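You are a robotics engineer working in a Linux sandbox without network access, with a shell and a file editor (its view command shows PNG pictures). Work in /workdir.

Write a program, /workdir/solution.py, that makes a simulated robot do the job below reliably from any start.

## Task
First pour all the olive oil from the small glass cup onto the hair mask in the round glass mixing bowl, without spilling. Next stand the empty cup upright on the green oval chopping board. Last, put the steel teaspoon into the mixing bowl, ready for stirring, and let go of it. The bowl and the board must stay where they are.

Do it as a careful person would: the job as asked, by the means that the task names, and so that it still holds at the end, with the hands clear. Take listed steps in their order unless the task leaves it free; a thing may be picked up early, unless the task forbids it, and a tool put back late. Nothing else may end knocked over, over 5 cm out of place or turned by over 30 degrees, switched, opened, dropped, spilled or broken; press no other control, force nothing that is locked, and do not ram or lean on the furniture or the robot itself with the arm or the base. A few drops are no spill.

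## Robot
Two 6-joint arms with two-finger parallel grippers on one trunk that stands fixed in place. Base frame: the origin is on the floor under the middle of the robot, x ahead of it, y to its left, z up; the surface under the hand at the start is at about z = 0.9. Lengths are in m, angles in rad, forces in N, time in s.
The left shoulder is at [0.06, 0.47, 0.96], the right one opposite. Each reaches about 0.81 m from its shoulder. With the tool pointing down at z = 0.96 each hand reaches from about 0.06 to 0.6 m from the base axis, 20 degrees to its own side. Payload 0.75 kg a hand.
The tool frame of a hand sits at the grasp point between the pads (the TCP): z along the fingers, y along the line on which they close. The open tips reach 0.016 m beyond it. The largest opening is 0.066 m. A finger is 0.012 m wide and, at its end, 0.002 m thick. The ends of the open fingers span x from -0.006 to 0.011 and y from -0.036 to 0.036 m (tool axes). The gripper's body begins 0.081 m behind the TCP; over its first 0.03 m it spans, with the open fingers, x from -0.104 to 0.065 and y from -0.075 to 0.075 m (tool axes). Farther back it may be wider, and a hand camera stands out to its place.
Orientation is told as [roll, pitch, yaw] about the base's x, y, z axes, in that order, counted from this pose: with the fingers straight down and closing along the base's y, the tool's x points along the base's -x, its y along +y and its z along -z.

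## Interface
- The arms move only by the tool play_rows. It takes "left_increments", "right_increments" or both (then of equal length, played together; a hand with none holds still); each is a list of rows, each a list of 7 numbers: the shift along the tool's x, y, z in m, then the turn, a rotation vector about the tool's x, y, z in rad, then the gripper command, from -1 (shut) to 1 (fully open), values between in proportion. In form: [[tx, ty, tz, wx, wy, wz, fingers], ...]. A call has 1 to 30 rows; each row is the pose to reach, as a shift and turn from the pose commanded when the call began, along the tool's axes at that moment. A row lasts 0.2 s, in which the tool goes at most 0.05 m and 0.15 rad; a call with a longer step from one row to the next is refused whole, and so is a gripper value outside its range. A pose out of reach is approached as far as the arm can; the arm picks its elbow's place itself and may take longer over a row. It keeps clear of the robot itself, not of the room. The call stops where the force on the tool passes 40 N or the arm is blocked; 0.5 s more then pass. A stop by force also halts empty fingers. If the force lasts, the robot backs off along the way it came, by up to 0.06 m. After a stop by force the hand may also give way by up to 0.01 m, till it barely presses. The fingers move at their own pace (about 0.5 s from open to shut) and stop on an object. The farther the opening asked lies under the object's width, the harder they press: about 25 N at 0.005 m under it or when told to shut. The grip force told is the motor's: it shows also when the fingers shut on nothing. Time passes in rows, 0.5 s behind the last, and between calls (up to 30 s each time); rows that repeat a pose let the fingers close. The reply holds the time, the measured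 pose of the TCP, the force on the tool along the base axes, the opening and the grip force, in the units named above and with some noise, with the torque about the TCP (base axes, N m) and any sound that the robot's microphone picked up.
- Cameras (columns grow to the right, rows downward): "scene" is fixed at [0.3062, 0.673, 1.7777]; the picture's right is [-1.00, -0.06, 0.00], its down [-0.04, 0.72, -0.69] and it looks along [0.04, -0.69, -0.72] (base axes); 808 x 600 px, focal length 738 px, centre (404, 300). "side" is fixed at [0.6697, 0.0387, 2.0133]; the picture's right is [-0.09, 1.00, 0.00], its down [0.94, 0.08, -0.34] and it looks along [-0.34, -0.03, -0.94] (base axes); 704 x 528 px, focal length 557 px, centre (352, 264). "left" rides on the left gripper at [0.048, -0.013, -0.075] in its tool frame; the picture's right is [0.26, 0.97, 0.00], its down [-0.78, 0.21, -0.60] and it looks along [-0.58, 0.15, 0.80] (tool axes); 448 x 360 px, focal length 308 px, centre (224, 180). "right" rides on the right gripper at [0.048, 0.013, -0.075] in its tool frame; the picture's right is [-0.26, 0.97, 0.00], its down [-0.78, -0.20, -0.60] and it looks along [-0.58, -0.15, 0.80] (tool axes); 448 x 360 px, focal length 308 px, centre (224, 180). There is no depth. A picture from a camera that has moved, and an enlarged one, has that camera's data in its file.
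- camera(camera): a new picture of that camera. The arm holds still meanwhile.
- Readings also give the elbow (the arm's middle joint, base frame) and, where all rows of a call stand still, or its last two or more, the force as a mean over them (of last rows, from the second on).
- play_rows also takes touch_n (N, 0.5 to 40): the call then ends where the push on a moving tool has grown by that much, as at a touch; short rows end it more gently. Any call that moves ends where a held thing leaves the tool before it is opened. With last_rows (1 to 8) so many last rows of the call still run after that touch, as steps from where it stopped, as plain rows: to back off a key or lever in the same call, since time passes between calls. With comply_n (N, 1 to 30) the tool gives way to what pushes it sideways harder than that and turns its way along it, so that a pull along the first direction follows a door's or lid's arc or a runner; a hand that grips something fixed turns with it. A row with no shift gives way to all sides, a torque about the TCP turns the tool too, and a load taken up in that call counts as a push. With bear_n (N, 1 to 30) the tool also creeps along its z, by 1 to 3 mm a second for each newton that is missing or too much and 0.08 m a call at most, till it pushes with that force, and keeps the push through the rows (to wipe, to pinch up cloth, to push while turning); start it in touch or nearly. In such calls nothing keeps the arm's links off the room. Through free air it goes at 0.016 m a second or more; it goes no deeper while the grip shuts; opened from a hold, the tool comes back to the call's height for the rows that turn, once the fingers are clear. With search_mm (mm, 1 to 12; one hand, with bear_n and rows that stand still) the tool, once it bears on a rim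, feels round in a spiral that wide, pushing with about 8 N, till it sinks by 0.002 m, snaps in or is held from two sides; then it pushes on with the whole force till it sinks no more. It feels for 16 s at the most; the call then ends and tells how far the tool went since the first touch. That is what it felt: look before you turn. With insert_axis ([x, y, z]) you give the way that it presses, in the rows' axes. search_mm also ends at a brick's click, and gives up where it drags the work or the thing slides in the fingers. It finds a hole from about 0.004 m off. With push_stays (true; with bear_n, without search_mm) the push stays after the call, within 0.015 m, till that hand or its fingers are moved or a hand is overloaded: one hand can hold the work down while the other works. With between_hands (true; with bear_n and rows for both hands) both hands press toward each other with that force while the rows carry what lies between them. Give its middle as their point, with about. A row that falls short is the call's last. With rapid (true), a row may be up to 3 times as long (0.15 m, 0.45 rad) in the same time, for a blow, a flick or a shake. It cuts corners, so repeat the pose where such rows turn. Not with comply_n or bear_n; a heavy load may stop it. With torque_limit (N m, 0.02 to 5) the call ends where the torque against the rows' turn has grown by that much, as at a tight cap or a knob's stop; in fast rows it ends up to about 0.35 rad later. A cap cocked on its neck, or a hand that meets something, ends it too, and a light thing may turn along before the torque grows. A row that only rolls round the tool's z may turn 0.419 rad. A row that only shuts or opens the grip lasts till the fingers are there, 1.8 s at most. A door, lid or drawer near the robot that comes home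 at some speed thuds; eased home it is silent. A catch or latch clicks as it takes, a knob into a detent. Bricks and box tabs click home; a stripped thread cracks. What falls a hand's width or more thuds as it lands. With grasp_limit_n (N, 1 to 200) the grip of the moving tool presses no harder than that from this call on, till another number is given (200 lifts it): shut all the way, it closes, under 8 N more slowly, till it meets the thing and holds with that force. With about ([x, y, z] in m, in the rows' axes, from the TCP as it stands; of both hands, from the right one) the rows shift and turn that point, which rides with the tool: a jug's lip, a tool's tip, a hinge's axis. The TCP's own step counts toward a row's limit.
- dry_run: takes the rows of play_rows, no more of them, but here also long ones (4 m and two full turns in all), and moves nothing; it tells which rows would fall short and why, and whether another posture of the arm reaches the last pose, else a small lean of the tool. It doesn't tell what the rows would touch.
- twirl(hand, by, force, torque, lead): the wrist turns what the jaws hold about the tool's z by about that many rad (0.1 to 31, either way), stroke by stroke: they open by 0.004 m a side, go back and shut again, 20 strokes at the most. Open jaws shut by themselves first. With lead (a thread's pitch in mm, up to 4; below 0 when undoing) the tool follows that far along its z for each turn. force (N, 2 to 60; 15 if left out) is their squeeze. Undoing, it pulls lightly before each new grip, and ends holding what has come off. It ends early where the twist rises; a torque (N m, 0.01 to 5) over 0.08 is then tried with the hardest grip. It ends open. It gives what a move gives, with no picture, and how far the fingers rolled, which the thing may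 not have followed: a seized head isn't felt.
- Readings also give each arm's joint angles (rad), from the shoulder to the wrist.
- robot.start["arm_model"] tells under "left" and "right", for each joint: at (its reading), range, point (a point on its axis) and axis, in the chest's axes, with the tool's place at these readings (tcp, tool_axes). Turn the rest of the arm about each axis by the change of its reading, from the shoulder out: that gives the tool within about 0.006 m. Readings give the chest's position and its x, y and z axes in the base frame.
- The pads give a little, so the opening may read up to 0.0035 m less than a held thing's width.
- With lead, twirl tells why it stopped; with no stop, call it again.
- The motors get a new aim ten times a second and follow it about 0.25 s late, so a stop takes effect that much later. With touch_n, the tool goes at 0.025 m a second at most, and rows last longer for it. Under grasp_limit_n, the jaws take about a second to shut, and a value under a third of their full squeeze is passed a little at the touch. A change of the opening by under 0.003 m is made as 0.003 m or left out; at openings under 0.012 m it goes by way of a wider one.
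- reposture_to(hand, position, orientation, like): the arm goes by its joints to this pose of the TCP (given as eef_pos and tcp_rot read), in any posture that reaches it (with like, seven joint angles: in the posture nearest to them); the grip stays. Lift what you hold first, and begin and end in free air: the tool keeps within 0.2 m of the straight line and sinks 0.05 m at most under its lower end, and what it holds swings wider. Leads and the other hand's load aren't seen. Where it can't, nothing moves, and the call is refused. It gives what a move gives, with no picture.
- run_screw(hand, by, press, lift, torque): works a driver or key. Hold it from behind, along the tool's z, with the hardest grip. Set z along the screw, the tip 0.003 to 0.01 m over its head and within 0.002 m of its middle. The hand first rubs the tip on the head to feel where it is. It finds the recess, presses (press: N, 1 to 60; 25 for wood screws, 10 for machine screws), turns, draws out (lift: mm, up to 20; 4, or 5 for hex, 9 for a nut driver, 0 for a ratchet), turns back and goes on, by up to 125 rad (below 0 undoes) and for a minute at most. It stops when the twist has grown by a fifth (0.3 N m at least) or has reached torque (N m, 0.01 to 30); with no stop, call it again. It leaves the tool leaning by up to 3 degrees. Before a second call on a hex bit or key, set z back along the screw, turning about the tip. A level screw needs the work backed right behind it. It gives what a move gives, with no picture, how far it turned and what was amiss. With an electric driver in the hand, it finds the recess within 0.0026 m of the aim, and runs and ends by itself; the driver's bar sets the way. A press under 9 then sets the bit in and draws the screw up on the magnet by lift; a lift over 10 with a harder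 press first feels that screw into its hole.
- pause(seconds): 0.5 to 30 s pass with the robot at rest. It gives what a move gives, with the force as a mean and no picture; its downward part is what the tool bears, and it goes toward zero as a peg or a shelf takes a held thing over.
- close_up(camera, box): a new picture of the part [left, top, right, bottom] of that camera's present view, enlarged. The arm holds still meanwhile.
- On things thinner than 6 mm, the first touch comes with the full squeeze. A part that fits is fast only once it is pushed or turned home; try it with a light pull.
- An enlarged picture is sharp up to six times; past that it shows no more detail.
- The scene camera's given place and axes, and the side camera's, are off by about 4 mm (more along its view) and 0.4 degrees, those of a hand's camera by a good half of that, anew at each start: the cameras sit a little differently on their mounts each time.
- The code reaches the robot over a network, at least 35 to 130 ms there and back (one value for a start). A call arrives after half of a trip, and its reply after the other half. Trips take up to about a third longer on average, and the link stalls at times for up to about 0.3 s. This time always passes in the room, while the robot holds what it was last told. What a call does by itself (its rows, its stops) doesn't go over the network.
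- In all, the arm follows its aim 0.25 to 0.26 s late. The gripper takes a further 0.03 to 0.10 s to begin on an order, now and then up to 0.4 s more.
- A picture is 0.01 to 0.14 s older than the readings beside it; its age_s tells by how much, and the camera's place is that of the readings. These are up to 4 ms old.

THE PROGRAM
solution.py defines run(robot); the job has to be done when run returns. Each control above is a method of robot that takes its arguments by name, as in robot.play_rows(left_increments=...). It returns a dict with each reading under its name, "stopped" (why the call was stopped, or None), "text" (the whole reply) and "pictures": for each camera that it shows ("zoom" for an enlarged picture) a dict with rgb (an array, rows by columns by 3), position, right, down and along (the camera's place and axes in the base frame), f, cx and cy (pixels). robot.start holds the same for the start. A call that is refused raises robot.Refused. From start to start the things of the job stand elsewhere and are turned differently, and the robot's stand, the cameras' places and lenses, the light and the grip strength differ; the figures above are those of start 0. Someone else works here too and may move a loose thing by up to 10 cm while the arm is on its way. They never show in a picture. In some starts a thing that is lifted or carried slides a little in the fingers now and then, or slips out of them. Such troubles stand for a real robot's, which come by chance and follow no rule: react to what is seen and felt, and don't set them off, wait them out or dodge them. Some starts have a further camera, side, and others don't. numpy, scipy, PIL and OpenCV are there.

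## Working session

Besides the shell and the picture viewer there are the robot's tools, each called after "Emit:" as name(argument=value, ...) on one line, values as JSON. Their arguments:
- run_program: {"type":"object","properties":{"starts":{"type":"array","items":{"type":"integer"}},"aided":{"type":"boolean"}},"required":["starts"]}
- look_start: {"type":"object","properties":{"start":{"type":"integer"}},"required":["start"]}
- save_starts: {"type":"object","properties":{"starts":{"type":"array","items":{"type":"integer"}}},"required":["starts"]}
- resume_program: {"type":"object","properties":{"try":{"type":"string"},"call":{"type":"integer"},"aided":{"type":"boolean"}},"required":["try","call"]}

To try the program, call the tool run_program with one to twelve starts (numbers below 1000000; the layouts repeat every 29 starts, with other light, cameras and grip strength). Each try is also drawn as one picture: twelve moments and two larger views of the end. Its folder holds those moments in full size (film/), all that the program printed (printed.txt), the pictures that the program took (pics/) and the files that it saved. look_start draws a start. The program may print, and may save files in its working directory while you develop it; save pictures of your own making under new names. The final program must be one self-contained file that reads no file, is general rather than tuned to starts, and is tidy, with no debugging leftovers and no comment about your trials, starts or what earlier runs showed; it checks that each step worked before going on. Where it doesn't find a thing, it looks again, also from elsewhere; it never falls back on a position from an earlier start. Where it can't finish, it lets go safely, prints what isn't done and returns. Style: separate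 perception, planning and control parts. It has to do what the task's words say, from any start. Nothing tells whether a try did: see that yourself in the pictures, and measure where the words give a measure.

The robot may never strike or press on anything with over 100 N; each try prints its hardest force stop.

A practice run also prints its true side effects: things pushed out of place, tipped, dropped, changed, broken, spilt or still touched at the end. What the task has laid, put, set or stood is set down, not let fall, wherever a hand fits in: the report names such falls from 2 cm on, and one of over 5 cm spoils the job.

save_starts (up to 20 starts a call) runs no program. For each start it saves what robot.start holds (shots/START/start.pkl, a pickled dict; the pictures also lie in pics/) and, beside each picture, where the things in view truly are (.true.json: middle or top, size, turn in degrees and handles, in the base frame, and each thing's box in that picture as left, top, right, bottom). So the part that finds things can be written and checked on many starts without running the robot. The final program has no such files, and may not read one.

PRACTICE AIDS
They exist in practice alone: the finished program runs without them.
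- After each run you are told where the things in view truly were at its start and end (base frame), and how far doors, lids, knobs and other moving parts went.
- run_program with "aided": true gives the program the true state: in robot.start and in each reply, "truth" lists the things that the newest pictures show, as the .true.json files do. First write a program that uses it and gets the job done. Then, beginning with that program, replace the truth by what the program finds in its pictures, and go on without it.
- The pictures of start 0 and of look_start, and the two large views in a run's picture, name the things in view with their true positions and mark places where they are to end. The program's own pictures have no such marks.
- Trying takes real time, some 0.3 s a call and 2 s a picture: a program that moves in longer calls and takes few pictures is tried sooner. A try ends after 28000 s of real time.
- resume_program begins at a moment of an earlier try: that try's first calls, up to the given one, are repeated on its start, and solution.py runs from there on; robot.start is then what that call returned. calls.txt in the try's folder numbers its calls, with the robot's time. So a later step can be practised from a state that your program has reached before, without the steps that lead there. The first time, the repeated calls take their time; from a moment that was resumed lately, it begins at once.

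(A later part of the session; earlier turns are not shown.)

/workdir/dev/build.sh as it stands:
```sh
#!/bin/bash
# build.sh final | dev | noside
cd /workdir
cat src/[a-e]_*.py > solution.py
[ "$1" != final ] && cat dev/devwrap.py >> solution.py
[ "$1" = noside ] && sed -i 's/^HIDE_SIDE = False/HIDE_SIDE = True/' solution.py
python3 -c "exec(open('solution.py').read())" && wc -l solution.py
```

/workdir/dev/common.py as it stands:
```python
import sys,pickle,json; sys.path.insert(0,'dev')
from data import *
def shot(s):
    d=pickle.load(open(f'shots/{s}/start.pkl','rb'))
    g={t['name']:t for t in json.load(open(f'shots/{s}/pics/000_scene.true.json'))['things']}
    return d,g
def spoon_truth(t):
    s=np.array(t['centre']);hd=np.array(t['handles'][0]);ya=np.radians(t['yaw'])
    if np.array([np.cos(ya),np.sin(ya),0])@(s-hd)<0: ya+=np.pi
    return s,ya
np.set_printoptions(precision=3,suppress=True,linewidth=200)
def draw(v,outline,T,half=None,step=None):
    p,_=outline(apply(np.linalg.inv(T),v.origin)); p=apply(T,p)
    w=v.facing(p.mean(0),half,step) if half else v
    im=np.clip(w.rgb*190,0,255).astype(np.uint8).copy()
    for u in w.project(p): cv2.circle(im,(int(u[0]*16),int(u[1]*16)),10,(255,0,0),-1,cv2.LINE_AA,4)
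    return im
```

Emit:
run_program(starts=[140,141,142], aided=true)

```text
start 140: the program ran to its end; ended at 472 s after 303 calls; force stops 0; side effects: teaspoon was dropped, not set down; teaspoon was let fall 5 cm into its place; picture: runs/035_start140/film.png
truly, at the start (base frame, m): small glass cup middle [0.391, 0.166, 0.925], turned -49.0 degrees; glass mixing bowl middle [0.412, -0.02, 0.936], turned -24.0 degrees; green chopping board top [0.485, 0.39, 0.905], turned 0.0 degrees; teaspoon middle [0.401, -0.235, 0.907], turned 171.0 degrees; oval chopping board middle [0.47, 0.388, 0.902], turned 0.0 degrees; probe thermometer middle [0.525, -0.49, 0.907], turned -90.0 degrees; outer ring knob middle [0.591, -0.592, 0.958], turned to 0.0 degrees (shut 0.0, open 150.0); piece of avocado middle [0.571, 0.666, 0.917], turned -150.0 degrees; inner ring knob middle [0.621, -0.294, 0.958], turned to 0.0 degrees (shut 0.0, open 150.0); piece of avocado middle [0.565, 0.713, 0.915], turned -70.0 degrees; piece of avocado middle [0.622, 0.655, 0.917], turned 60.0 degrees; side plate middle [0.6, 0.69, 0.91], turned -90.0 degrees; piece of avocado middle [0.605, 0.695, 0.917], turned -15.0 degrees
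truly, at the end (base frame, m): small glass cup middle [0.391, 0.166, 0.925], turned -49.0 degrees; glass mixing bowl middle [0.412, -0.02, 0.936], turned -24.0 degrees; green chopping board top [0.485, 0.39, 0.905], turned 0.0 degrees; teaspoon middle [0.328, -0.109, 0.907], turned 132.0 degrees; oval chopping board middle [0.47, 0.388, 0.902], turned 0.0 degrees; probe thermometer middle [0.525, -0.49, 0.907], turned -90.0 degrees; outer ring knob middle [0.591, -0.592, 0.958], turned to 0.0 degrees (shut 0.0, open 150.0); piece of avocado middle [0.571, 0.666, 0.917], turned -150.0 degrees; inner ring knob middle [0.621, -0.294, 0.958], turned to 0.0 degrees (shut 0.0, open 150.0); piece of avocado middle [0.565, 0.713, 0.915], turned -70.0 degrees; piece of avocado middle [0.622, 0.655, 0.917], turned 60.0 degrees; side plate middle [0.6, 0.69, 0.91], turned -90.0 degrees; piece of avocado middle [0.605, 0.695, 0.917], turned -15.0 degrees
truly, parts that move: outer ring knob turns from 0 (shut) to 150 (open) degrees: 0 at the start, 0 to 0 on the way, 0 at the end; inner ring knob turns from 0 (shut) to 150 (open) degrees: 0 at the start, 0 to 0 on the way, 0 at the end; right cupboard door turns from 0 (shut) to 108 (open) degrees: 0 at the start, 0 to 0 on the way, 0 at the end
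trouble at 117 the spoon lay too close to other things

start 141: the program ran to its end; ended at 633 s after 432 calls; force stops 0; side effects: teaspoon was dropped, not set down; teaspoon was let fall 6 cm into its place; picture: runs/035_start141/film.png
truly, at the start (base frame, m): small glass cup middle [0.515, 0.108, 0.925], turned 5.0 degrees; glass mixing bowl middle [0.45, -0.068, 0.936], turned 168.0 degrees; green chopping board top [0.535, 0.29, 0.905], turned 0.0 degrees; teaspoon middle [0.56, -0.285, 0.907], turned -91.0 degrees; probe thermometer middle [0.575, -0.59, 0.907], turned -90.0 degrees; oval chopping board middle [0.52, 0.288, 0.902], turned 0.0 degrees; piece of avocado middle [0.621, 0.566, 0.917], turned -150.0 degrees; piece of avocado middle [0.615, 0.613, 0.915], turned -70.0 degrees; inner ring knob middle [0.671, -0.394, 0.958], turned to 0.0 degrees (shut 0.0, open 150.0); side plate middle [0.65, 0.59, 0.91], turned -90.0 degrees; piece of avocado middle [0.655, 0.595, 0.917], turned -15.0 degrees; piece of avocado middle [0.672, 0.555, 0.917], turned 60.0 degrees
truly, at the end (base frame, m): small glass cup middle [0.515, 0.108, 0.925], turned 5.0 degrees; glass mixing bowl middle [0.45, -0.068, 0.936], turned 168.0 degrees; green chopping board top [0.535, 0.29, 0.905], turned 0.0 degrees; teaspoon middle [0.384, -0.171, 0.907], turned 145.0 degrees; probe thermometer middle [0.575, -0.59, 0.907], turned -90.0 degrees; oval chopping board middle [0.52, 0.288, 0.902], turned 0.0 degrees; piece of avocado middle [0.621, 0.566, 0.917], turned -150.0 degrees; piece of avocado middle [0.615, 0.613, 0.915], turned -70.0 degrees; inner ring knob middle [0.671, -0.394, 0.958], turned to 0.0 degrees (shut 0.0, open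 150.0); side plate middle [0.65, 0.59, 0.91], turned -90.0 degrees; piece of avocado middle [0.655, 0.595, 0.917], turned -15.0 degrees; outer ring knob middle [0.641, -0.692, 0.958], turned to 0.0 degrees (shut 0.0, open 150.0); piece of avocado middle [0.672, 0.555, 0.917], turned 60.0 degrees
truly, parts that move: inner ring knob turns from 0 (shut) to 150 (open) degrees: 0 at the start, 0 to 0 on the way, 0 at the end; outer ring knob turns from 0 (shut) to 150 (open) degrees: 0 at the start, 0 to 0 on the way, 0 at the end; right cupboard door turns from 0 (shut) to 108 (open) degrees: 0 at the start, 0 to 0 on the way, 0 at the end
trouble at 83 the fingers did not close on the spoon as they should
trouble at 109 the spoon slipped out of the fingers
trouble at 202 the spoon slipped out of the fingers
trouble at 289 the spoon slipped out of the fingers
trouble at 367 the spoon does not lie in the fingers as it should

start 142: the program ran to its end; ended at 489 s after 289 calls; force stops 0; side effects: teaspoon was dropped, not set down; teaspoon was let fall 6 cm into its place; picture: runs/035_start142/film.png
truly, at the start (base frame, m): small glass cup middle [0.514, 0.112, 0.925], turned -9.0 degrees; glass mixing bowl middle [0.47, -0.05, 0.936], turned -90.0 degrees; green chopping board top [0.485, 0.29, 0.905], turned 0.0 degrees; teaspoon middle [0.296, -0.179, 0.907], turned 153.0 degrees; probe thermometer middle [0.525, -0.59, 0.907], turned -90.0 degrees; oval chopping board middle [0.47, 0.288, 0.902], turned 0.0 degrees; piece of avocado middle [0.571, 0.566, 0.917], turned -150.0 degrees; piece of avocado middle [0.565, 0.613, 0.915], turned -70.0 degrees; inner ring knob middle [0.621, -0.394, 0.958], turned to 0.0 degrees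 (shut 0.0, open 150.0); side plate middle [0.6, 0.59, 0.91], turned -90.0 degrees; piece of avocado middle [0.605, 0.595, 0.917], turned -15.0 degrees; piece of avocado middle [0.622, 0.555, 0.917], turned 60.0 degrees; outer ring knob middle [0.591, -0.692, 0.958], turned to 0.0 degrees (shut 0.0, open 150.0); piece of avocado middle [0.614, 0.633, 0.919], turned 140.0 degrees; piece of avocado middle [0.646, 0.585, 0.917], turned -80.0 degrees
truly, at the end (base frame, m): small glass cup middle [0.514, 0.112, 0.925], turned -9.0 degrees; glass mixing bowl middle [0.47, -0.05, 0.936], turned -90.0 degrees; green chopping board top [0.485, 0.29, 0.905], turned 0.0 degrees; teaspoon middle [0.389, -0.173, 0.907], turned 0.0 degrees; probe thermometer middle [0.525, -0.59, 0.907], turned -90.0 degrees; oval chopping board middle [0.47, 0.288, 0.902], turned 0.0 degrees; piece of avocado middle [0.571, 0.566, 0.917], turned -150.0 degrees; piece of avocado middle [0.565, 0.613, 0.915], turned -70.0 degrees; side plate middle [0.6, 0.59, 0.91], turned -90.0 degrees; piece of avocado middle [0.605, 0.595, 0.917], turned -15.0 degrees; piece of avocado middle [0.622, 0.555, 0.917], turned 60.0 degrees; piece of avocado middle [0.614, 0.633, 0.919], turned 140.0 degrees; piece of avocado middle [0.646, 0.585, 0.917], turned -80.0 degrees
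truly, parts that move: inner ring knob turns from 0 (shut) to 150 (open) degrees: 0 at the start, 0 to 0 on the way, 0 at the end; outer ring knob turns from 0 (shut) to 150 (open) degrees: 0 at the start, 0 to 0 on the way, 0 at the end; right cupboard door turns from 0 (shut) to 108 (open) degrees: 0 at the start, 0 to 0 on the way, 0 at the end
trouble at 30 the spoon slipped out of the fingers
trouble at 131 the fingers did not close on the spoon as they should
trouble at 185 the spoon lay too close to other things
```

```bash
cd /workdir; python3 dev/t_gap.py '035_*' v; python3 dev/rep.py 035_start141 58 86 | cut -c1-170; echo; python3 dev/rep.py 035_start142 108 133 | cut -c1-170
```

```text
035_start140 {'right': (12, 175)} bowl moved 0
035_start141 {'right': (5, 70)} bowl moved 0
035_start142 {'right': (21, 127)} bowl moved 0
3
58 run>pick>take_spoon>approach_spoon  t86 [404 -197 982] lag[-2 0 4] w31.9 Fz4 | [419 -205 907] tilt 0 z[900 914]
59 ck>take_spoon>approach_spoon>reach  t88 [400 -198 952] lag[-2 0 -4] w31.9 Fz8 | [419 -205 907] tilt 0 z[900 914]
60 ck>take_spoon>approach_spoon>reach  t89 [400 -199 944] lag[-1 -1 -3] w31.9 Fz5 | [419 -205 907] tilt 0 z[900 914]
61 >take_spoon>approach_spoon>recheck right {spoon 0.25 0.73 [417 -202 900] d[-2 2 0] r[0 0 0]}
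62 ck>take_spoon>approach_spoon>reach  t91 [401 -198 927] lag[-2 0 -4] w31.9 Fz5 | [419 -205 907] tilt 0 z[900 914]
63 un>pick>take_spoon>straddle_handle right
64 ake_spoon>straddle_handle>sidestep  t92 [399 -197 924] lag[-1 2 -1] w31.9 Fz2 | [419 -205 907] tilt 0 z[900 914]
65 ake_spoon>straddle_handle>sidestep  t93 [399 -195 923] lag[0 3 0] w31.9 Fz-1 | [419 -205 907] tilt 0 z[900 914]
66 e_spoon>straddle_handle>touch_down  t94 [399 -195 923] lag[0 3 0] w31.9 Fz-1 | [419 -205 907] tilt 0 z[900 914]
67 e_spoon>straddle_handle>touch_down  t94 [400 -195 920] lag[-1 2 -1] w31.9 Fz4 | [419 -205 907] tilt 0 z[900 914]
68 e_spoon>straddle_handle>touch_down  t96 [401 -193 918] lag[-2 1 -2] w31.9 Fz6 | [419 -205 907] tilt 0 z[900 914]
69 e_spoon>straddle_handle>touch_down  t96 [401 -193 917] lag[-2 0 -4] w31.6 Fz8 | [419 -205 907] tilt 0 z[900 914]
70 e_spoon>straddle_handle>touch_down  t98 [401 -192 917] lag[-2 0 -8] w32.5 Fz15 | [419 -205 907] tilt 0 z[900 914]
71 e_spoon>straddle_handle>touch_down  t98 [401 -192 917] lag[-2 0 -3] w32.5 Fz8 | [419 -205 907] tilt 0 z[900 914]
72 e_spoon>straddle_handle>touch_down  t99 [400 -193 917] lag[-1 1 2] w32.2 Fz-1 | [419 -205 907] tilt 0 z[900 914]
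73 un>pick>take_spoon>straddle_handle right
74 ake_spoon>straddle_handle>sidestep  t100 [400 -193 917] lag[-1 -2 2] w32.2 Fz4 | [419 -205 907] tilt 0 z[900 914]
75 ake_spoon>straddle_handle>sidestep  t101 [400 -193 917] lag[-2 -4 2] w32.2 Fz5 | [419 -205 907] tilt 0 z[900 914]
76 ake_spoon>straddle_handle>sidestep  t102 [400 -193 917] lag[-2 -6 2] w32.8 Fz4 | [419 -205 907] tilt 0 z[900 914]
77 ake_spoon>straddle_handle>sidestep  t102 [400 -195 917] lag[-2 -6 2] w32.8 Fz4 | [419 -205 907] tilt 0 z[900 914]
78 e_spoon>straddle_handle>touch_down  t103 [400 -195 917] lag[-2 -6 2] w32.8 Fz4 | [419 -205 907] tilt 0 z[900 914]
79 e_spoon>straddle_handle>touch_down  t104 [400 -195 916] lag[-2 -6 -1] w32.2 Fz8 | [419 -205 907] tilt 0 z[900 914]
80 e_spoon>straddle_handle>touch_down  t105 [399 -195 917] lag[-1 -6 -5] w31.6 Fz11 | [419 -205 907] tilt 0 z[900 914]
81 e_spoon>straddle_handle>touch_down  t106 [399 -195 917] lag[-1 -5 0] w31.3 Fz1 | [419 -205 907] tilt 0 z[900 914]
82 un>pick>take_spoon>straddle_handle right
83 >pick>take_spoon>grasp>set_fingers  t108 [399 -197 917] lag[-1 -3 0] w2.0 Fz5 | [419 -207 912] tilt 87 z[889 934] the fingers did not close on the spoon as they should
84 _run>step_back>release>set_fingers  t110 [399 -198 917] lag[-1 -2 0] w31.9 Fz-1 | [415 -217 907] tilt 5 z[899 915]
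85 _run>step_back>rise>reach  t113 [397 -201 981] lag[1 0 16] w31.9 Fz-10 | [415 -217 907] tilt 5 z[899 915]
86 _run>step_back>rise>reach  t114 [400 -199 997] lag[0 1 16] w31.9 Fz-9 | [415 -217 907] tilt 5 z[899 915]

108 _run>pick>survey side {spoon 0.09 0.73 [416 -28 899] d[4 -7 -1] r[ 0  0 -3]} {spoon 0.14 1.00 [839 -18 898] d[-10 0 -2] r[ 0  0 -1]} {spoon 0.12 0.75 [421 -139 899] d
109 pproach_spoon>sight>look_at>travel  t176 [322 -242 1036] lag[-1 -1 6] w65.8 Fz6 | [408 -172 907] tilt 13 z[897 918]
110 spoon>approach_spoon>sight>look_at right {spoon 0.14 1.00 [396 -188 904] d[-1 -3 4] r[ 4  3 -2]} {spoon 0.12 0.78 [455 -122 907] d[15 -1 7] r[ 1 -1 -1]}
111 k>take_spoon>approach_spoon>travel  t182 [415 -197 1027] lag[1 2 -2] w65.8 Fz-6 | [408 -172 907] tilt 13 z[897 918]
112 >take_spoon>approach_spoon>recheck right {spoon 0.17 1.00 [407 -179 899] d[11 9 -1] r[-3  3  0]}
113 run>pick>take_spoon>approach_spoon  t185 [390 -174 973] lag[-1 1 9] w31.8 Fz1 | [408 -172 907] tilt 13 z[897 918]
114 ck>take_spoon>approach_spoon>reach  t186 [388 -174 950] lag[0 0 4] w31.8 Fz2 | [408 -172 907] tilt 13 z[897 918]
115 ck>take_spoon>approach_spoon>reach  t187 [388 -175 948] lag[0 0 0] w31.8 Fz3 | [408 -172 907] tilt 13 z[897 918]
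116 ck>take_spoon>approach_spoon>reach  t188 [388 -176 948] lag[0 0 -4] w31.8 Fz5 | [408 -172 907] tilt 13 z[897 918]
117 ck>take_spoon>approach_spoon>reach  t189 [388 -176 946] lag[0 1 -6] w31.8 Fz4 | [408 -172 907] tilt 13 z[897 918]
118 >take_spoon>approach_spoon>recheck right {spoon 0.17 0.70 [410 -179 902] d[3 1 2] r[-1  0  2]}
119 ck>take_spoon>approach_spoon>reach  t191 [392 -174 928] lag[0 -1 -7] w31.8 Fz7 | [408 -172 907] tilt 13 z[897 918]
120 un>pick>take_spoon>straddle_handle right
121 ake_spoon>straddle_handle>sidestep  t192 [392 -177 925] lag[0 0 -4] w31.8 Fz6 | [408 -172 907] tilt 13 z[897 918]
122 e_spoon>straddle_handle>touch_down  t193 [392 -177 925] lag[0 0 -4] w31.8 Fz5 | [408 -172 907] tilt 13 z[897 918]
123 e_spoon>straddle_handle>touch_down  t194 [392 -177 923] lag[-1 0 -6] w31.8 Fz6 | [408 -172 907] tilt 13 z[897 918]
124 e_spoon>straddle_handle>touch_down  t195 [392 -176 920] lag[-1 -1 -7] w31.8 Fz7 | [408 -172 907] tilt 13 z[897 918]
125 e_spoon>straddle_handle>touch_down  t196 [393 -176 917] lag[-1 -1 -7] w31.8 Fz7 | [408 -172 907] tilt 13 z[897 918]
126 e_spoon>straddle_handle>touch_down  t197 [393 -176 914] lag[-1 -1 -8] w31.8 Fz12 | [408 -172 907] tilt 13 z[897 918]
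127 e_spoon>straddle_handle>touch_down  t198 [393 -176 914] lag[-1 -1 -11] w32.5 Fz19 | [408 -172 907] tilt 13 z[897 918]
128 e_spoon>straddle_handle>touch_down  t199 [393 -176 914] lag[-1 -1 -6] w32.2 Fz9 | [408 -172 907] tilt 13 z[897 918]
129 e_spoon>straddle_handle>touch_down  t199 [392 -176 914] lag[-1 -1 -1] w31.5 Fz0 | [408 -172 907] tilt 13 z[897 918]
130 un>pick>take_spoon>straddle_handle right
131 >pick>take_spoon>grasp>set_fingers  t201 [393 -179 914] lag[-1 2 -1] w1.8 Fz2 | [407 -174 912] tilt 86 z[890 934] the fingers did not close on the spoon as they shoul
132 _run>step_back>release>set_fingers  t204 [393 -178 915] lag[-1 1 -2] w31.8 Fz-1 | [405 -184 907] tilt 16 z[896 919]
133 _run>step_back>rise>reach  t206 [391 -179 978] lag[0 2 16] w31.8 Fz-9 | [405 -184 907] tilt 18 z[896 919]
```

```bash
cd /workdir; dev/build.sh final; awk 'length>120' solution.py; diff dev/final_033.py solution.py | grep '^>' ; cp solution.py dev/final_036.py
```

```text
1218 solution.py
> BOWL_HEIGHT, BOWL_RIM, BOWL_INSIDE, BOWL_FLOOR = 0.071, 0.0818, 0.072, 0.005
> def taper(zs, half_xs, half_ys, step):
>     """Points along the outer faces of the fingers, between the given cross sections."""
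>     levels = np.linspace(zs[0], zs[-1], int((zs[-1] - zs[0]) / step) + 2)
>     return np.vstack([block(np.interp(z, zs, half_xs) * np.array([-1, 0, 1]),
>                             np.interp(z, zs, half_ys) * np.array([-1, 1]), [z]) for z in levels])
> 
> 
> HAND = np.vstack([taper([-0.081, -0.05, -0.02, 0.016], [0.03, 0.02, 0.012, 0], [0.075, 0.046, 0.034, 0.02], 0.007),
>                   block(np.linspace(-0.04, 0.035, 7), np.linspace(-0.075, 0.075, 11), [-0.081]),
>                   block([-0.04, 0, 0.035], np.linspace(-0.075, 0.075, 7), [-0.105, -0.13]),
>                   block(np.linspace(-0.104, -0.052, 5), [-0.025, 0, 0.025], [-0.081, -0.13]),
>                   block([0.035, 0.05, 0.065], np.linspace(-0.035, 0.035, 5), [-0.066, -0.09, -0.115]),
> # Things to keep clear of, as upright cylinders: radius, height.
> OBSTACLES = {"bowl": (0.085, BOWL_HEIGHT), "cup": (0.04, CUP_HEIGHT + BOARD_HEIGHT), "jug": (0.11, 0.225)}
>         for name, (radius, height) in OBSTACLES.items():
>                 aside = np.linalg.norm(world[..., :2] - self.places[name][:2, 3], axis=-1) - radius
>                 above = world[..., 2] - TABLE_Z - height
>                 outside = np.hypot(np.maximum(aside, 0), np.maximum(above, 0))
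>                 gaps.append(outside + np.minimum(np.maximum(aside, above), 0))
>                 tight = max(0, 1 - self.clearance(grasp, HAND, ("counter",)) / 0.012)
>                 options.append((cost + 12 * tight, [shifted(grasp, height * UP), grasp], pinch))
>             tight = max(0, 1 - gap_in_bowl(bowl, rest) / 0.016)
> 
> 
> def gap_in_bowl(bowl, tool):
>     """How far the hand, reaching into the bowl, stays from its wall and from the mask."""
>     x, y, z = apply(inverse(bowl) @ tool, HAND).T
>     wall = np.hypot(np.maximum(BOWL_INSIDE - np.hypot(x, y), 0), np.maximum(z - BOWL_HEIGHT, 0))
>     return min(wall.min(), z.min() - MASK_LEVEL)
```

Emit:
run_program(starts=[210,211,212,213,214,215,216,217,218,219], aided=false)

```text
start 210: the program ran to its end; ended at 183 s after 115 calls; force stops 0; side effects: none; picture: runs/036_start210/film.png
truly, at the start (base frame, m): small glass cup middle [0.438, 0.147, 0.925], turned -92.0 degrees; glass mixing bowl middle [0.47, 0.0, 0.936], turned -90.0 degrees; green chopping board top [0.485, 0.34, 0.905], turned 0.0 degrees; teaspoon middle [0.39, -0.15, 0.907], turned -21.0 degrees; oval chopping board middle [0.47, 0.338, 0.902], turned 0.0 degrees; probe thermometer middle [0.525, -0.54, 0.907], turned -90.0 degrees; piece of avocado middle [0.571, 0.616, 0.917], turned -150.0 degrees; outer ring knob middle [0.591, -0.642, 0.958], turned to 0.0 degrees (shut 0.0, open 150.0); inner ring knob middle [0.621, -0.344, 0.958], turned to 0.0 degrees (shut 0.0, open 150.0); piece of avocado middle [0.565, 0.663, 0.915], turned -70.0 degrees; piece of avocado middle [0.622, 0.605, 0.917], turned 60.0 degrees; side plate middle [0.6, 0.64, 0.91], turned -90.0 degrees; piece of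 avocado middle [0.605, 0.645, 0.917], turned -15.0 degrees; piece of avocado middle [0.614, 0.683, 0.919], turned 140.0 degrees
truly, at the end (base frame, m): small glass cup middle [0.473, 0.328, 0.93], turned -50.0 degrees; glass mixing bowl middle [0.47, 0.0, 0.936], turned -90.0 degrees; green chopping board top [0.485, 0.34, 0.905], turned 0.0 degrees; teaspoon middle [0.477, 0.024, 0.943], turned -124.0 degrees; probe thermometer middle [0.525, -0.54, 0.907], turned -90.0 degrees; oval chopping board middle [0.47, 0.338, 0.902], turned 0.0 degrees; outer ring knob middle [0.591, -0.642, 0.958], turned to 0.0 degrees (shut 0.0, open 150.0); piece of avocado middle [0.571, 0.616, 0.917], turned -150.0 degrees; inner ring knob middle [0.621, -0.344, 0.958], turned to 0.0 degrees (shut 0.0, open 150.0); piece of avocado middle [0.565, 0.663, 0.915], turned -70.0 degrees; piece of avocado middle [0.622, 0.605, 0.917], turned 60.0 degrees; side plate middle [0.6, 0.64, 0.91], turned -90.0 degrees; piece of avocado middle [0.605, 0.645, 0.917], turned -15.0 degrees
truly, parts that move: outer ring knob turns from 0 (shut) to 150 (open) degrees: 0 at the start, 0 to 0 on the way, 0 at the end; inner ring knob turns from 0 (shut) to 150 (open) degrees: 0 at the start, 0 to 0 on the way, 0 at the end; blender speed dial turns from 0 (shut) to 100 (open) degrees: 0 at the start, 0 to 0 on the way, 0 at the end
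Done: the oil is poured, the cup stands on the board, the teaspoon is in the bowl.

start 211: the program ran to its end; ended at 427 s after 321 calls; force stops 0; side effects: none; picture: runs/036_start211/film.png
truly, at the start (base frame, m): small glass cup middle [0.515, 0.102, 0.925], turned 10.0 degrees; glass mixing bowl middle [0.52, -0.05, 0.936], turned -90.0 degrees; green chopping board top [0.535, 0.29, 0.905], turned 0.0 degrees; teaspoon middle [0.431, -0.293, 0.907], turned -129.0 degrees; probe thermometer middle [0.575, -0.59, 0.907], turned -90.0 degrees; oval chopping board middle [0.52, 0.288, 0.902], turned 0.0 degrees; piece of avocado middle [0.621, 0.566, 0.917], turned -150.0 degrees; piece of avocado middle [0.615, 0.613, 0.915], turned -70.0 degrees; inner ring knob middle [0.671, -0.394, 0.958], turned to 0.0 degrees (shut 0.0, open 150.0); side plate middle [0.65, 0.59, 0.91], turned -90.0 degrees; piece of avocado middle [0.655, 0.595, 0.917], turned -15.0 degrees
truly, at the end (base frame, m): small glass cup middle [0.519, 0.301, 0.93], turned 14.0 degrees; glass mixing bowl middle [0.52, -0.05, 0.936], turned -90.0 degrees; green chopping board top [0.535, 0.29, 0.905], turned 0.0 degrees; teaspoon middle [0.54, -0.033, 0.944], turned -141.0 degrees; probe thermometer middle [0.575, -0.59, 0.907], turned -90.0 degrees; oval chopping board middle [0.52, 0.288, 0.902], turned 0.0 degrees; piece of avocado middle [0.621, 0.566, 0.917], turned -150.0 degrees; piece of avocado middle [0.615, 0.613, 0.915], turned -70.0 degrees; inner ring knob middle [0.671, -0.394, 0.958], turned to 0.0 degrees (shut 0.0, open 150.0)
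truly, parts that move: inner ring knob turns from 0 (shut) to 150 (open) degrees: 0 at the start, 0 to 0 on the way, 0 at the end; blender speed dial turns from 0 (shut) to 100 (open) degrees: 0 at the start, 0 to 0 on the way, 0 at the end; blender drive coupling turns from 0 (shut) to 360 (open) degrees: -0 at the start, -0 to -0 on the way, -0 at the end
Done: the oil is poured, the cup stands on the board, the teaspoon is in the bowl.

start 212: the program ran to its end; ended at 548 s after 398 calls; force stops 0; side effects: none; picture: runs/036_start212/film.png
truly, at the start (base frame, m): small glass cup middle [0.488, 0.11, 0.925], turned 21.0 degrees; glass mixing bowl middle [0.476, -0.039, 0.936], turned 90.0 degrees; green chopping board top [0.535, 0.29, 0.905], turned 0.0 degrees; teaspoon middle [0.533, -0.318, 0.907], turned -162.0 degrees; probe thermometer middle [0.575, -0.59, 0.907], turned -90.0 degrees; oval chopping board middle [0.52, 0.288, 0.902], turned 0.0 degrees; piece of avocado middle [0.621, 0.566, 0.917], turned -150.0 degrees; piece of avocado middle [0.615, 0.613, 0.915], turned -70.0 degrees; inner ring knob middle [0.671, -0.394, 0.958], turned to 0.0 degrees (shut 0.0, open 150.0); side plate middle [0.65, 0.59, 0.91], turned -90.0 degrees; piece of avocado middle [0.655, 0.595, 0.917], turned -15.0 degrees; piece of avocado middle [0.672, 0.555, 0.917], turned 60.0 degrees
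truly, at the end (base frame, m): small glass cup middle [0.523, 0.284, 0.93], turned 31.0 degrees; glass mixing bowl middle [0.476, -0.039, 0.936], turned 90.0 degrees; green chopping board top [0.535, 0.29, 0.905], turned 0.0 degrees; teaspoon middle [0.5, -0.006, 0.947], turned -136.0 degrees; probe thermometer middle [0.575, -0.59, 0.907], turned -90.0 degrees; oval chopping board middle [0.52, 0.288, 0.902], turned 0.0 degrees; piece of avocado middle [0.621, 0.566, 0.917], turned -150.0 degrees; piece of avocado middle [0.615, 0.613, 0.915], turned -70.0 degrees; inner ring knob middle [0.671, -0.394, 0.958], turned to 0.0 degrees (shut 0.0, open 150.0); side plate middle [0.65, 0.59, 0.91], turned -90.0 degrees; piece of avocado middle [0.655, 0.595, 0.917], turned -15.0 degrees
truly, parts that move: inner ring knob turns from 0 (shut) to 150 (open) degrees: 0 at the start, 0 to 0 on the way, 0 at the end; blender speed dial turns from 0 (shut) to 100 (open) degrees: 0 at the start, 0 to 0 on the way, 0 at the end; outer ring knob turns from 0 (shut) to 150 (open) degrees: 0 at the start, 0 to 0 on the way, 0 at the end
Done: the oil is poured, the cup stands on the board, the teaspoon is in the bowl.

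start 213: the program ran to its end; ended at 206 s after 126 calls; force stops 0; side effects: none; picture: runs/036_start213/film.png
truly, at the start (base frame, m): small glass cup middle [0.509, 0.043, 0.925], turned 6.0 degrees; glass mixing bowl middle [0.47, -0.1, 0.936], turned -90.0 degrees; green chopping board top [0.485, 0.24, 0.905], turned 0.0 degrees; teaspoon middle [0.449, -0.273, 0.907], turned -62.0 degrees; probe thermometer middle [0.525, -0.64, 0.907], turned -90.0 degrees; piece of avocado middle [0.571, 0.516, 0.917], turned -150.0 degrees; piece of avocado middle [0.565, 0.563, 0.915], turned -70.0 degrees; inner ring knob middle [0.621, -0.444, 0.958], turned to 0.0 degrees (shut 0.0, open 150.0); oval chopping board middle [0.47, 0.238, 0.902], turned 0.0 degrees; piece of avocado middle [0.605, 0.545, 0.917], turned -15.0 degrees; side plate middle [0.6, 0.54, 0.91], turned -90.0 degrees; piece of avocado middle [0.622, 0.505, 0.917], turned 60.0 degrees; piece of avocado middle [0.614, 0.583, 0.919], turned 140.0 degrees; piece of avocado middle [0.646, 0.535, 0.917], turned -80.0 degrees; slice of banana middle [0.554, 0.734, 0.915], turned 63.0 degrees; outer ring knob middle [0.591, -0.742, 0.958], turned to 0.0 degrees (shut 0.0, open 150.0)
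truly, at the end (base frame, m): small glass cup middle [0.464, 0.24, 0.93], turned 3.0 degrees; glass mixing bowl middle [0.47, -0.1, 0.936], turned -90.0 degrees; green chopping board top [0.485, 0.24, 0.905], turned 0.0 degrees; teaspoon middle [0.491, -0.075, 0.945], turned -145.0 degrees; probe thermometer middle [0.525, -0.64, 0.907], turned -90.0 degrees; piece of avocado middle [0.571, 0.516, 0.917], turned -150.0 degrees; piece of avocado middle [0.565, 0.563, 0.915], turned -70.0 degrees; inner ring knob middle [0.621, -0.444, 0.958], turned to 0.0 degrees (shut 0.0, open 150.0); oval chopping board middle [0.47, 0.238, 0.902], turned 0.0 degrees; piece of avocado middle [0.605, 0.545, 0.917], turned -15.0 degrees; side plate middle [0.6, 0.54, 0.91], turned -90.0 degrees; piece of avocado middle [0.622, 0.505, 0.917], turned 60.0 degrees; piece of avocado middle [0.614, 0.583, 0.919], turned 140.0 degrees; piece of avocado middle [0.646, 0.535, 0.917], turned -80.0 degrees; slice of banana middle [0.554, 0.734, 0.915], turned 63.0 degrees; outer ring knob middle [0.591, -0.742, 0.958], turned to 0.0 degrees (shut 0.0, open 150.0)
truly, parts that move: inner ring knob turns from 0 (shut) to 150 (open) degrees: 0 at the start, 0 to 0 on the way, 0 at the end; outer ring knob turns from 0 (shut) to 150 (open) degrees: 0 at the start, 0 to 0 on the way, 0 at the end; blender speed dial turns from 0 (shut) to 100 (open) degrees: 0 at the start, 0 to 0 on the way, 0 at the end
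Done: the oil is poured, the cup stands on the board, the teaspoon is in the bowl.

start 214: the program ran to its end; ended at 183 s after 116 calls; force stops 0; side effects: none; picture: runs/036_start214/film.png
truly, at the start (base frame, m): small glass cup middle [0.425, 0.158, 0.925], turned -140.0 degrees; glass mixing bowl middle [0.424, -0.014, 0.936], turned 90.0 degrees; green chopping board top [0.485, 0.34, 0.905], turned 0.0 degrees; teaspoon middle [0.29, -0.212, 0.907], turned 117.0 degrees; oval chopping board middle [0.47, 0.338, 0.902], turned 0.0 degrees; probe thermometer middle [0.525, -0.54, 0.907], turned -90.0 degrees; piece of avocado middle [0.571, 0.616, 0.917], turned -150.0 degrees; outer ring knob middle [0.591, -0.642, 0.958], turned to 0.0 degrees (shut 0.0, open 150.0); inner ring knob middle [0.621, -0.344, 0.958], turned to 0.0 degrees (shut 0.0, open 150.0); piece of avocado middle [0.565, 0.663, 0.915], turned -70.0 degrees; piece of avocado middle [0.622, 0.605, 0.917], turned 60.0 degrees; side plate middle [0.6, 0.64, 0.91], turned -90.0 degrees; piece of avocado middle [0.605, 0.645, 0.917], turned -15.0 degrees
truly, at the end (base frame, m): small glass cup middle [0.476, 0.342, 0.93], turned -138.0 degrees; glass mixing bowl middle [0.424, -0.014, 0.936], turned 90.0 degrees; green chopping board top [0.485, 0.34, 0.905], turned 0.0 degrees; teaspoon middle [0.446, 0.024, 0.949], turned -131.0 degrees; probe thermometer middle [0.525, -0.54, 0.907], turned -90.0 degrees; oval chopping board middle [0.47, 0.338, 0.902], turned 0.0 degrees; outer ring knob middle [0.591, -0.642, 0.958], turned to 0.0 degrees (shut 0.0, open 150.0); inner ring knob middle [0.621, -0.344, 0.958], turned to 0.0 degrees (shut 0.0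, open 150.0); side plate middle [0.6, 0.64, 0.91], turned -90.0 degrees
truly, parts that move: outer ring knob turns from 0 (shut) to 150 (open) degrees: 0 at the start, 0 to 0 on the way, 0 at the end; inner ring knob turns from 0 (shut) to 150 (open) degrees: 0 at the start, 0 to 0 on the way, 0 at the end; blender speed dial turns from 0 (shut) to 100 (open) degrees: 0 at the start, 0 to 0 on the way, 0 at the end
Done: the oil is poured, the cup stands on the board, the teaspoon is in the bowl.

start 215: the program ran to its end; ended at 186 s after 118 calls; force stops 0; side effects: none; picture: runs/036_start215/film.png
truly, at the start (base frame, m): small glass cup middle [0.568, 0.093, 0.925], turned -91.0 degrees; glass mixing bowl middle [0.407, -0.027, 0.936], turned 176.0 degrees; green chopping board top [0.535, 0.29, 0.905], turned 0.0 degrees; teaspoon middle [0.47, -0.226, 0.907], turned -33.0 degrees; probe thermometer middle [0.575, -0.59, 0.907], turned -90.0 degrees; oval chopping board middle [0.52, 0.288, 0.902], turned 0.0 degrees; piece of avocado middle [0.621, 0.566, 0.917], turned -150.0 degrees; piece of avocado middle [0.615, 0.613, 0.915], turned -70.0 degrees; inner ring knob middle [0.671, -0.394, 0.958], turned to 0.0 degrees (shut 0.0, open 150.0); side plate middle [0.65, 0.59, 0.91], turned -90.0 degrees; piece of avocado middle [0.655, 0.595, 0.917], turned -15.0 degrees
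truly, at the end (base frame, m): small glass cup middle [0.528, 0.292, 0.93], turned -91.0 degrees; glass mixing bowl middle [0.407, -0.027, 0.936], turned 176.0 degrees; green chopping board top [0.535, 0.29, 0.905], turned 0.0 degrees; teaspoon middle [0.443, -0.001, 0.949], turned -129.0 degrees; probe thermometer middle [0.575, -0.59, 0.907], turned -90.0 degrees; oval chopping board middle [0.52, 0.288, 0.902], turned 0.0 degrees; piece of avocado middle [0.621, 0.566, 0.917], turned -150.0 degrees; piece of avocado middle [0.615, 0.613, 0.915], turned -70.0 degrees; inner ring knob middle [0.671, -0.394, 0.958], turned to 0.0 degrees (shut 0.0, open 150.0); side plate middle [0.65, 0.59, 0.91], turned -90.0 degrees; piece of avocado middle [0.655, 0.595, 0.917], turned -15.0 degrees
truly, parts that move: inner ring knob turns from 0 (shut) to 150 (open) degrees: 0 at the start, 0 to 0 on the way, 0 at the end; blender speed dial turns from 0 (shut) to 100 (open) degrees: 0 at the start, 0 to 0 on the way, 0 at the end
Done: the oil is poured, the cup stands on the board, the teaspoon is in the bowl.

start 216: the program ran to its end; ended at 189 s after 115 calls; force stops 0; side effects: none; picture: runs/036_start216/film.png
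truly, at the start (base frame, m): small glass cup middle [0.5, 0.155, 0.925], turned -90.0 degrees; glass mixing bowl middle [0.457, 0.015, 0.936], turned -1.0 degrees; green chopping board top [0.485, 0.34, 0.905], turned 0.0 degrees; teaspoon middle [0.41, -0.304, 0.907], turned -50.0 degrees; oval chopping board middle [0.47, 0.338, 0.902], turned 0.0 degrees; probe thermometer middle [0.525, -0.54, 0.907], turned -90.0 degrees; piece of avocado middle [0.571, 0.616, 0.917], turned -150.0 degrees; outer ring knob middle [0.591, -0.642, 0.958], turned to 0.0 degrees (shut 0.0, open 150.0); inner ring knob middle [0.621, -0.344, 0.958], turned to 0.0 degrees (shut 0.0, open 150.0); piece of avocado middle [0.565, 0.663, 0.915], turned -70.0 degrees; piece of avocado middle [0.622, 0.605, 0.917], turned 60.0 degrees; side plate middle [0.6, 0.64, 0.91], turned -90.0 degrees; piece of avocado middle [0.605, 0.645, 0.917], turned -15.0 degrees; piece of avocado middle [0.614, 0.683, 0.919], turned 140.0 degrees
truly, at the end (base frame, m): small glass cup middle [0.462, 0.348, 0.93], turned -84.0 degrees; glass mixing bowl middle [0.457, 0.015, 0.936], turned -1.0 degrees; green chopping board top [0.485, 0.34, 0.905], turned 0.0 degrees; teaspoon middle [0.469, 0.046, 0.945], turned -128.0 degrees; probe thermometer middle [0.525, -0.54, 0.907], turned -90.0 degrees; oval chopping board middle [0.47, 0.338, 0.902], turned 0.0 degrees; outer ring knob middle [0.591, -0.642, 0.958], turned to 0.0 degrees (shut 0.0, open 150.0); inner ring knob middle [0.621, -0.344, 0.958], turned to 0.0 degrees (shut 0.0, open 150.0); side plate middle [0.6, 0.64, 0.91], turned -90.0 degrees
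truly, parts that move: outer ring knob turns from 0 (shut) to 150 (open) degrees: 0 at the start, 0 to 0 on the way, 0 at the end; inner ring knob turns from 0 (shut) to 150 (open) degrees: 0 at the start, 0 to 0 on the way, 0 at the end; blender speed dial turns from 0 (shut) to 100 (open) degrees: 0 at the start, 0 to 0 on the way, 0 at the end; blender drive coupling turns from 0 (shut) to 360 (open) degrees: -0 at the start, -0 to -0 on the way, -0 at the end
Done: the oil is poured, the cup stands on the board, the teaspoon is in the bowl.

start 217: the program ran to its end; ended at 183 s after 113 calls; force stops 0; side effects: none; picture: runs/036_start217/film.png
truly, at the start (base frame, m): small glass cup middle [0.462, 0.155, 0.925], turned -94.0 degrees; glass mixing bowl middle [0.442, -0.025, 0.936], turned 170.0 degrees; green chopping board top [0.535, 0.34, 0.905], turned 0.0 degrees; teaspoon middle [0.425, -0.162, 0.907], turned 12.0 degrees; oval chopping board middle [0.52, 0.338, 0.902], turned 0.0 degrees; probe thermometer middle [0.575, -0.54, 0.907], turned -90.0 degrees; piece of avocado middle [0.621, 0.616, 0.917], turned -150.0 degrees; outer ring knob middle [0.641, -0.642, 0.958], turned to 0.0 degrees (shut 0.0, open 150.0); piece of avocado middle [0.615, 0.663, 0.915], turned -70.0 degrees; inner ring knob middle [0.671, -0.344, 0.958], turned to 0.0 degrees (shut 0.0, open 150.0)
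truly, at the end (base frame, m): small glass cup middle [0.519, 0.345, 0.93], turned -79.0 degrees; glass mixing bowl middle [0.442, -0.025, 0.936], turned 170.0 degrees; green chopping board top [0.535, 0.34, 0.905], turned 0.0 degrees; teaspoon middle [0.469, 0.012, 0.949], turned -131.0 degrees; oval chopping board middle [0.52, 0.338, 0.902], turned 0.0 degrees; probe thermometer middle [0.575, -0.54, 0.907], turned -90.0 degrees; piece of avocado middle [0.621, 0.616, 0.917], turned -150.0 degrees; outer ring knob middle [0.641, -0.642, 0.958], turned to 0.0 degrees (shut 0.0, open 150.0); inner ring knob middle [0.671, -0.344, 0.958], turned to 0.0 degrees (shut 0.0, open 150.0)
truly, parts that move: outer ring knob turns from 0 (shut) to 150 (open) degrees: 0 at the start, 0 to 0 on the way, 0 at the end; inner ring knob turns from 0 (shut) to 150 (open) degrees: 0 at the start, 0 to 0 on the way, 0 at the end; blender speed dial turns from 0 (shut) to 100 (open) degrees: 0 at the start, 0 to 0 on the way, 0 at the end; blender drive coupling turns from 0 (shut) to 360 (open) degrees: -0 at the start, -0 to -0 on the way, -0 at the end; right cupboard door turns from 0 (shut) to 108 (open) degrees: 0 at the start, 0 to 0 on the way, 0 at the end
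Done: the oil is poured, the cup stands on the board, the teaspoon is in the bowl.

start 218: the program ran to its end; ended at 180 s after 122 calls; force stops 0; side effects: none; picture: runs/036_start218/film.png
truly, at the start (base frame, m): small glass cup middle [0.528, 0.06, 0.925], turned 153.0 degrees; glass mixing bowl middle [0.47, -0.1, 0.936], turned -90.0 degrees; green chopping board top [0.485, 0.24, 0.905], turned 0.0 degrees; teaspoon middle [0.379, -0.392, 0.907], turned 151.0 degrees; piece of avocado middle [0.571, 0.516, 0.917], turned -150.0 degrees; piece of avocado middle [0.565, 0.562, 0.915], turned -70.0 degrees; oval chopping board middle [0.47, 0.238, 0.902], turned 0.0 degrees; piece of avocado middle [0.605, 0.545, 0.917], turned -15.0 degrees; side plate middle [0.6, 0.54, 0.91], turned -90.0 degrees; piece of avocado middle [0.622, 0.505, 0.917], turned 60.0 degrees; piece of avocado middle [0.614, 0.583, 0.919], turned 140.0 degrees; piece of avocado middle [0.646, 0.535, 0.917], turned -80.0 degrees; slice of banana middle [0.554, 0.734, 0.915], turned 63.0 degrees; slice of banana middle [0.585, 0.713, 0.915], turned -11.0 degrees
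truly, at the end (base frame, m): small glass cup middle [0.465, 0.239, 0.93], turned 154.0 degrees; glass mixing bowl middle [0.47, -0.1, 0.936], turned -90.0 degrees; green chopping board top [0.485, 0.24, 0.905], turned 0.0 degrees; teaspoon middle [0.515, -0.077, 0.951], turned -141.0 degrees; probe thermometer middle [0.525, -0.64, 0.907], turned -90.0 degrees; piece of avocado middle [0.571, 0.516, 0.917], turned -150.0 degrees; inner ring knob middle [0.621, -0.444, 0.958], turned to 0.0 degrees (shut 0.0, open 150.0); oval chopping board middle [0.47, 0.238, 0.902], turned 0.0 degrees; side plate middle [0.6, 0.54, 0.91], turned -90.0 degrees; outer ring knob middle [0.591, -0.742, 0.958], turned to 0.0 degrees (shut 0.0, open 150.0)
truly, parts that move: inner ring knob turns from 0 (shut) to 150 (open) degrees: 0 at the start, 0 to 0 on the way, 0 at the end; outer ring knob turns from 0 (shut) to 150 (open) degrees: 0 at the start, 0 to 0 on the way, 0 at the end; blender speed dial turns from 0 (shut) to 100 (open) degrees: 0 at the start, 0 to 0 on the way, 0 at the end; blender drive coupling turns from 0 (shut) to 360 (open) degrees: -0 at the start, -0 to -0 on the way, -0 at the end
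Done: the oil is poured, the cup stands on the board, the teaspoon is in the bowl.

start 219: the program ran to its end; ended at 166 s after 103 calls; force stops 0; side effects: none; picture: runs/036_start219/film.png
truly, at the start (base frame, m): small glass cup middle [0.386, 0.151, 0.925], turned -168.0 degrees; glass mixing bowl middle [0.47, 0.0, 0.936], turned -90.0 degrees; green chopping board top [0.485, 0.34, 0.905], turned 0.0 degrees; teaspoon middle [0.455, -0.18, 0.907], turned -142.0 degrees; oval chopping board middle [0.47, 0.338, 0.902], turned 0.0 degrees; probe thermometer middle [0.525, -0.54, 0.907], turned -90.0 degrees; piece of avocado middle [0.571, 0.616, 0.917], turned -150.0 degrees; outer ring knob middle [0.591, -0.642, 0.958], turned to 0.0 degrees (shut 0.0, open 150.0); inner ring knob middle [0.621, -0.344, 0.958], turned to 0.0 degrees (shut 0.0, open 150.0); piece of avocado middle [0.565, 0.663, 0.915], turned -70.0 degrees; piece of avocado middle [0.622, 0.605, 0.917], turned 60.0 degrees; side plate middle [0.6, 0.64, 0.91], turned -90.0 degrees; piece of avocado middle [0.605, 0.645, 0.917], turned -15.0 degrees
truly, at the end (base frame, m): small glass cup middle [0.472, 0.347, 0.93], turned -136.0 degrees; glass mixing bowl middle [0.47, 0.0, 0.936], turned -90.0 degrees; green chopping board top [0.485, 0.34, 0.905], turned 0.0 degrees; teaspoon middle [0.495, 0.026, 0.946], turned -132.0 degrees; probe thermometer middle [0.525, -0.54, 0.907], turned -90.0 degrees; oval chopping board middle [0.47, 0.338, 0.902], turned 0.0 degrees; outer ring knob middle [0.591, -0.642, 0.958], turned to 0.0 degrees (shut 0.0, open 150.0); piece of avocado middle [0.571, 0.616, 0.917], turned -150.0 degrees; inner ring knob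 middle [0.621, -0.344, 0.958], turned to 0.0 degrees (shut 0.0, open 150.0); piece of avocado middle [0.565, 0.663, 0.915], turned -70.0 degrees; piece of avocado middle [0.622, 0.605, 0.917], turned 60.0 degrees; side plate middle [0.6, 0.64, 0.91], turned -90.0 degrees; piece of avocado middle [0.605, 0.645, 0.917], turned -15.0 degrees
truly, parts that move: outer ring knob turns from 0 (shut) to 150 (open) degrees: 0 at the start, 0 to 0 on the way, 0 at the end; inner ring knob turns from 0 (shut) to 150 (open) degrees: 0 at the start, 0 to 0 on the way, 0 at the end; blender speed dial turns from 0 (shut) to 100 (open) degrees: 0 at the start, 0 to 0 on the way, 0 at the end
Done: the oil is poured, the cup stands on the board, the teaspoon is in the bowl.
```

```bash
cd /workdir; cat > dev/sheet.py <<'E'
import sys,glob,os
from PIL import Image, ImageDraw
run,cam,lo,hi=sys.argv[1],sys.argv[2],int(sys.argv[3]),int(sys.argv[4]); cols=int(sys.argv[5]) if len(sys.argv)>5 else 8
fs=[f for f in sorted(glob.glob(f'runs/{run}/pics/*_{cam}.png')) if lo<=int(os.path.basename(f).split('_')[0])<=hi]
w=1400//cols; h=int(w*.8)
S=Image.new('RGB',(w*cols,h*((len(fs)+cols-1)//cols)))
for i,f in enumerate(fs):
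    im=Image.open(f).convert('RGB').resize((w,h),Image.LANCZOS); ImageDraw.Draw(im).text((3,3),os.path.basename(f)[:3],fill='red'); S.paste(im,(i%cols*w,i//cols*h))
S.save(sys.argv[6] if len(sys.argv)>6 else 'dev/t.png'); print(len(fs))
E
python3 dev/sheet.py 036_start211 right 1 999 8 dev/a.png; python3 dev/sheet.py 036_start212 right 1 999 8 dev/b.png; ls runs/036_start211/pics/*left.png runs/036_start212/pics/*left.png | wc -l
```

```text
39
45
20
```

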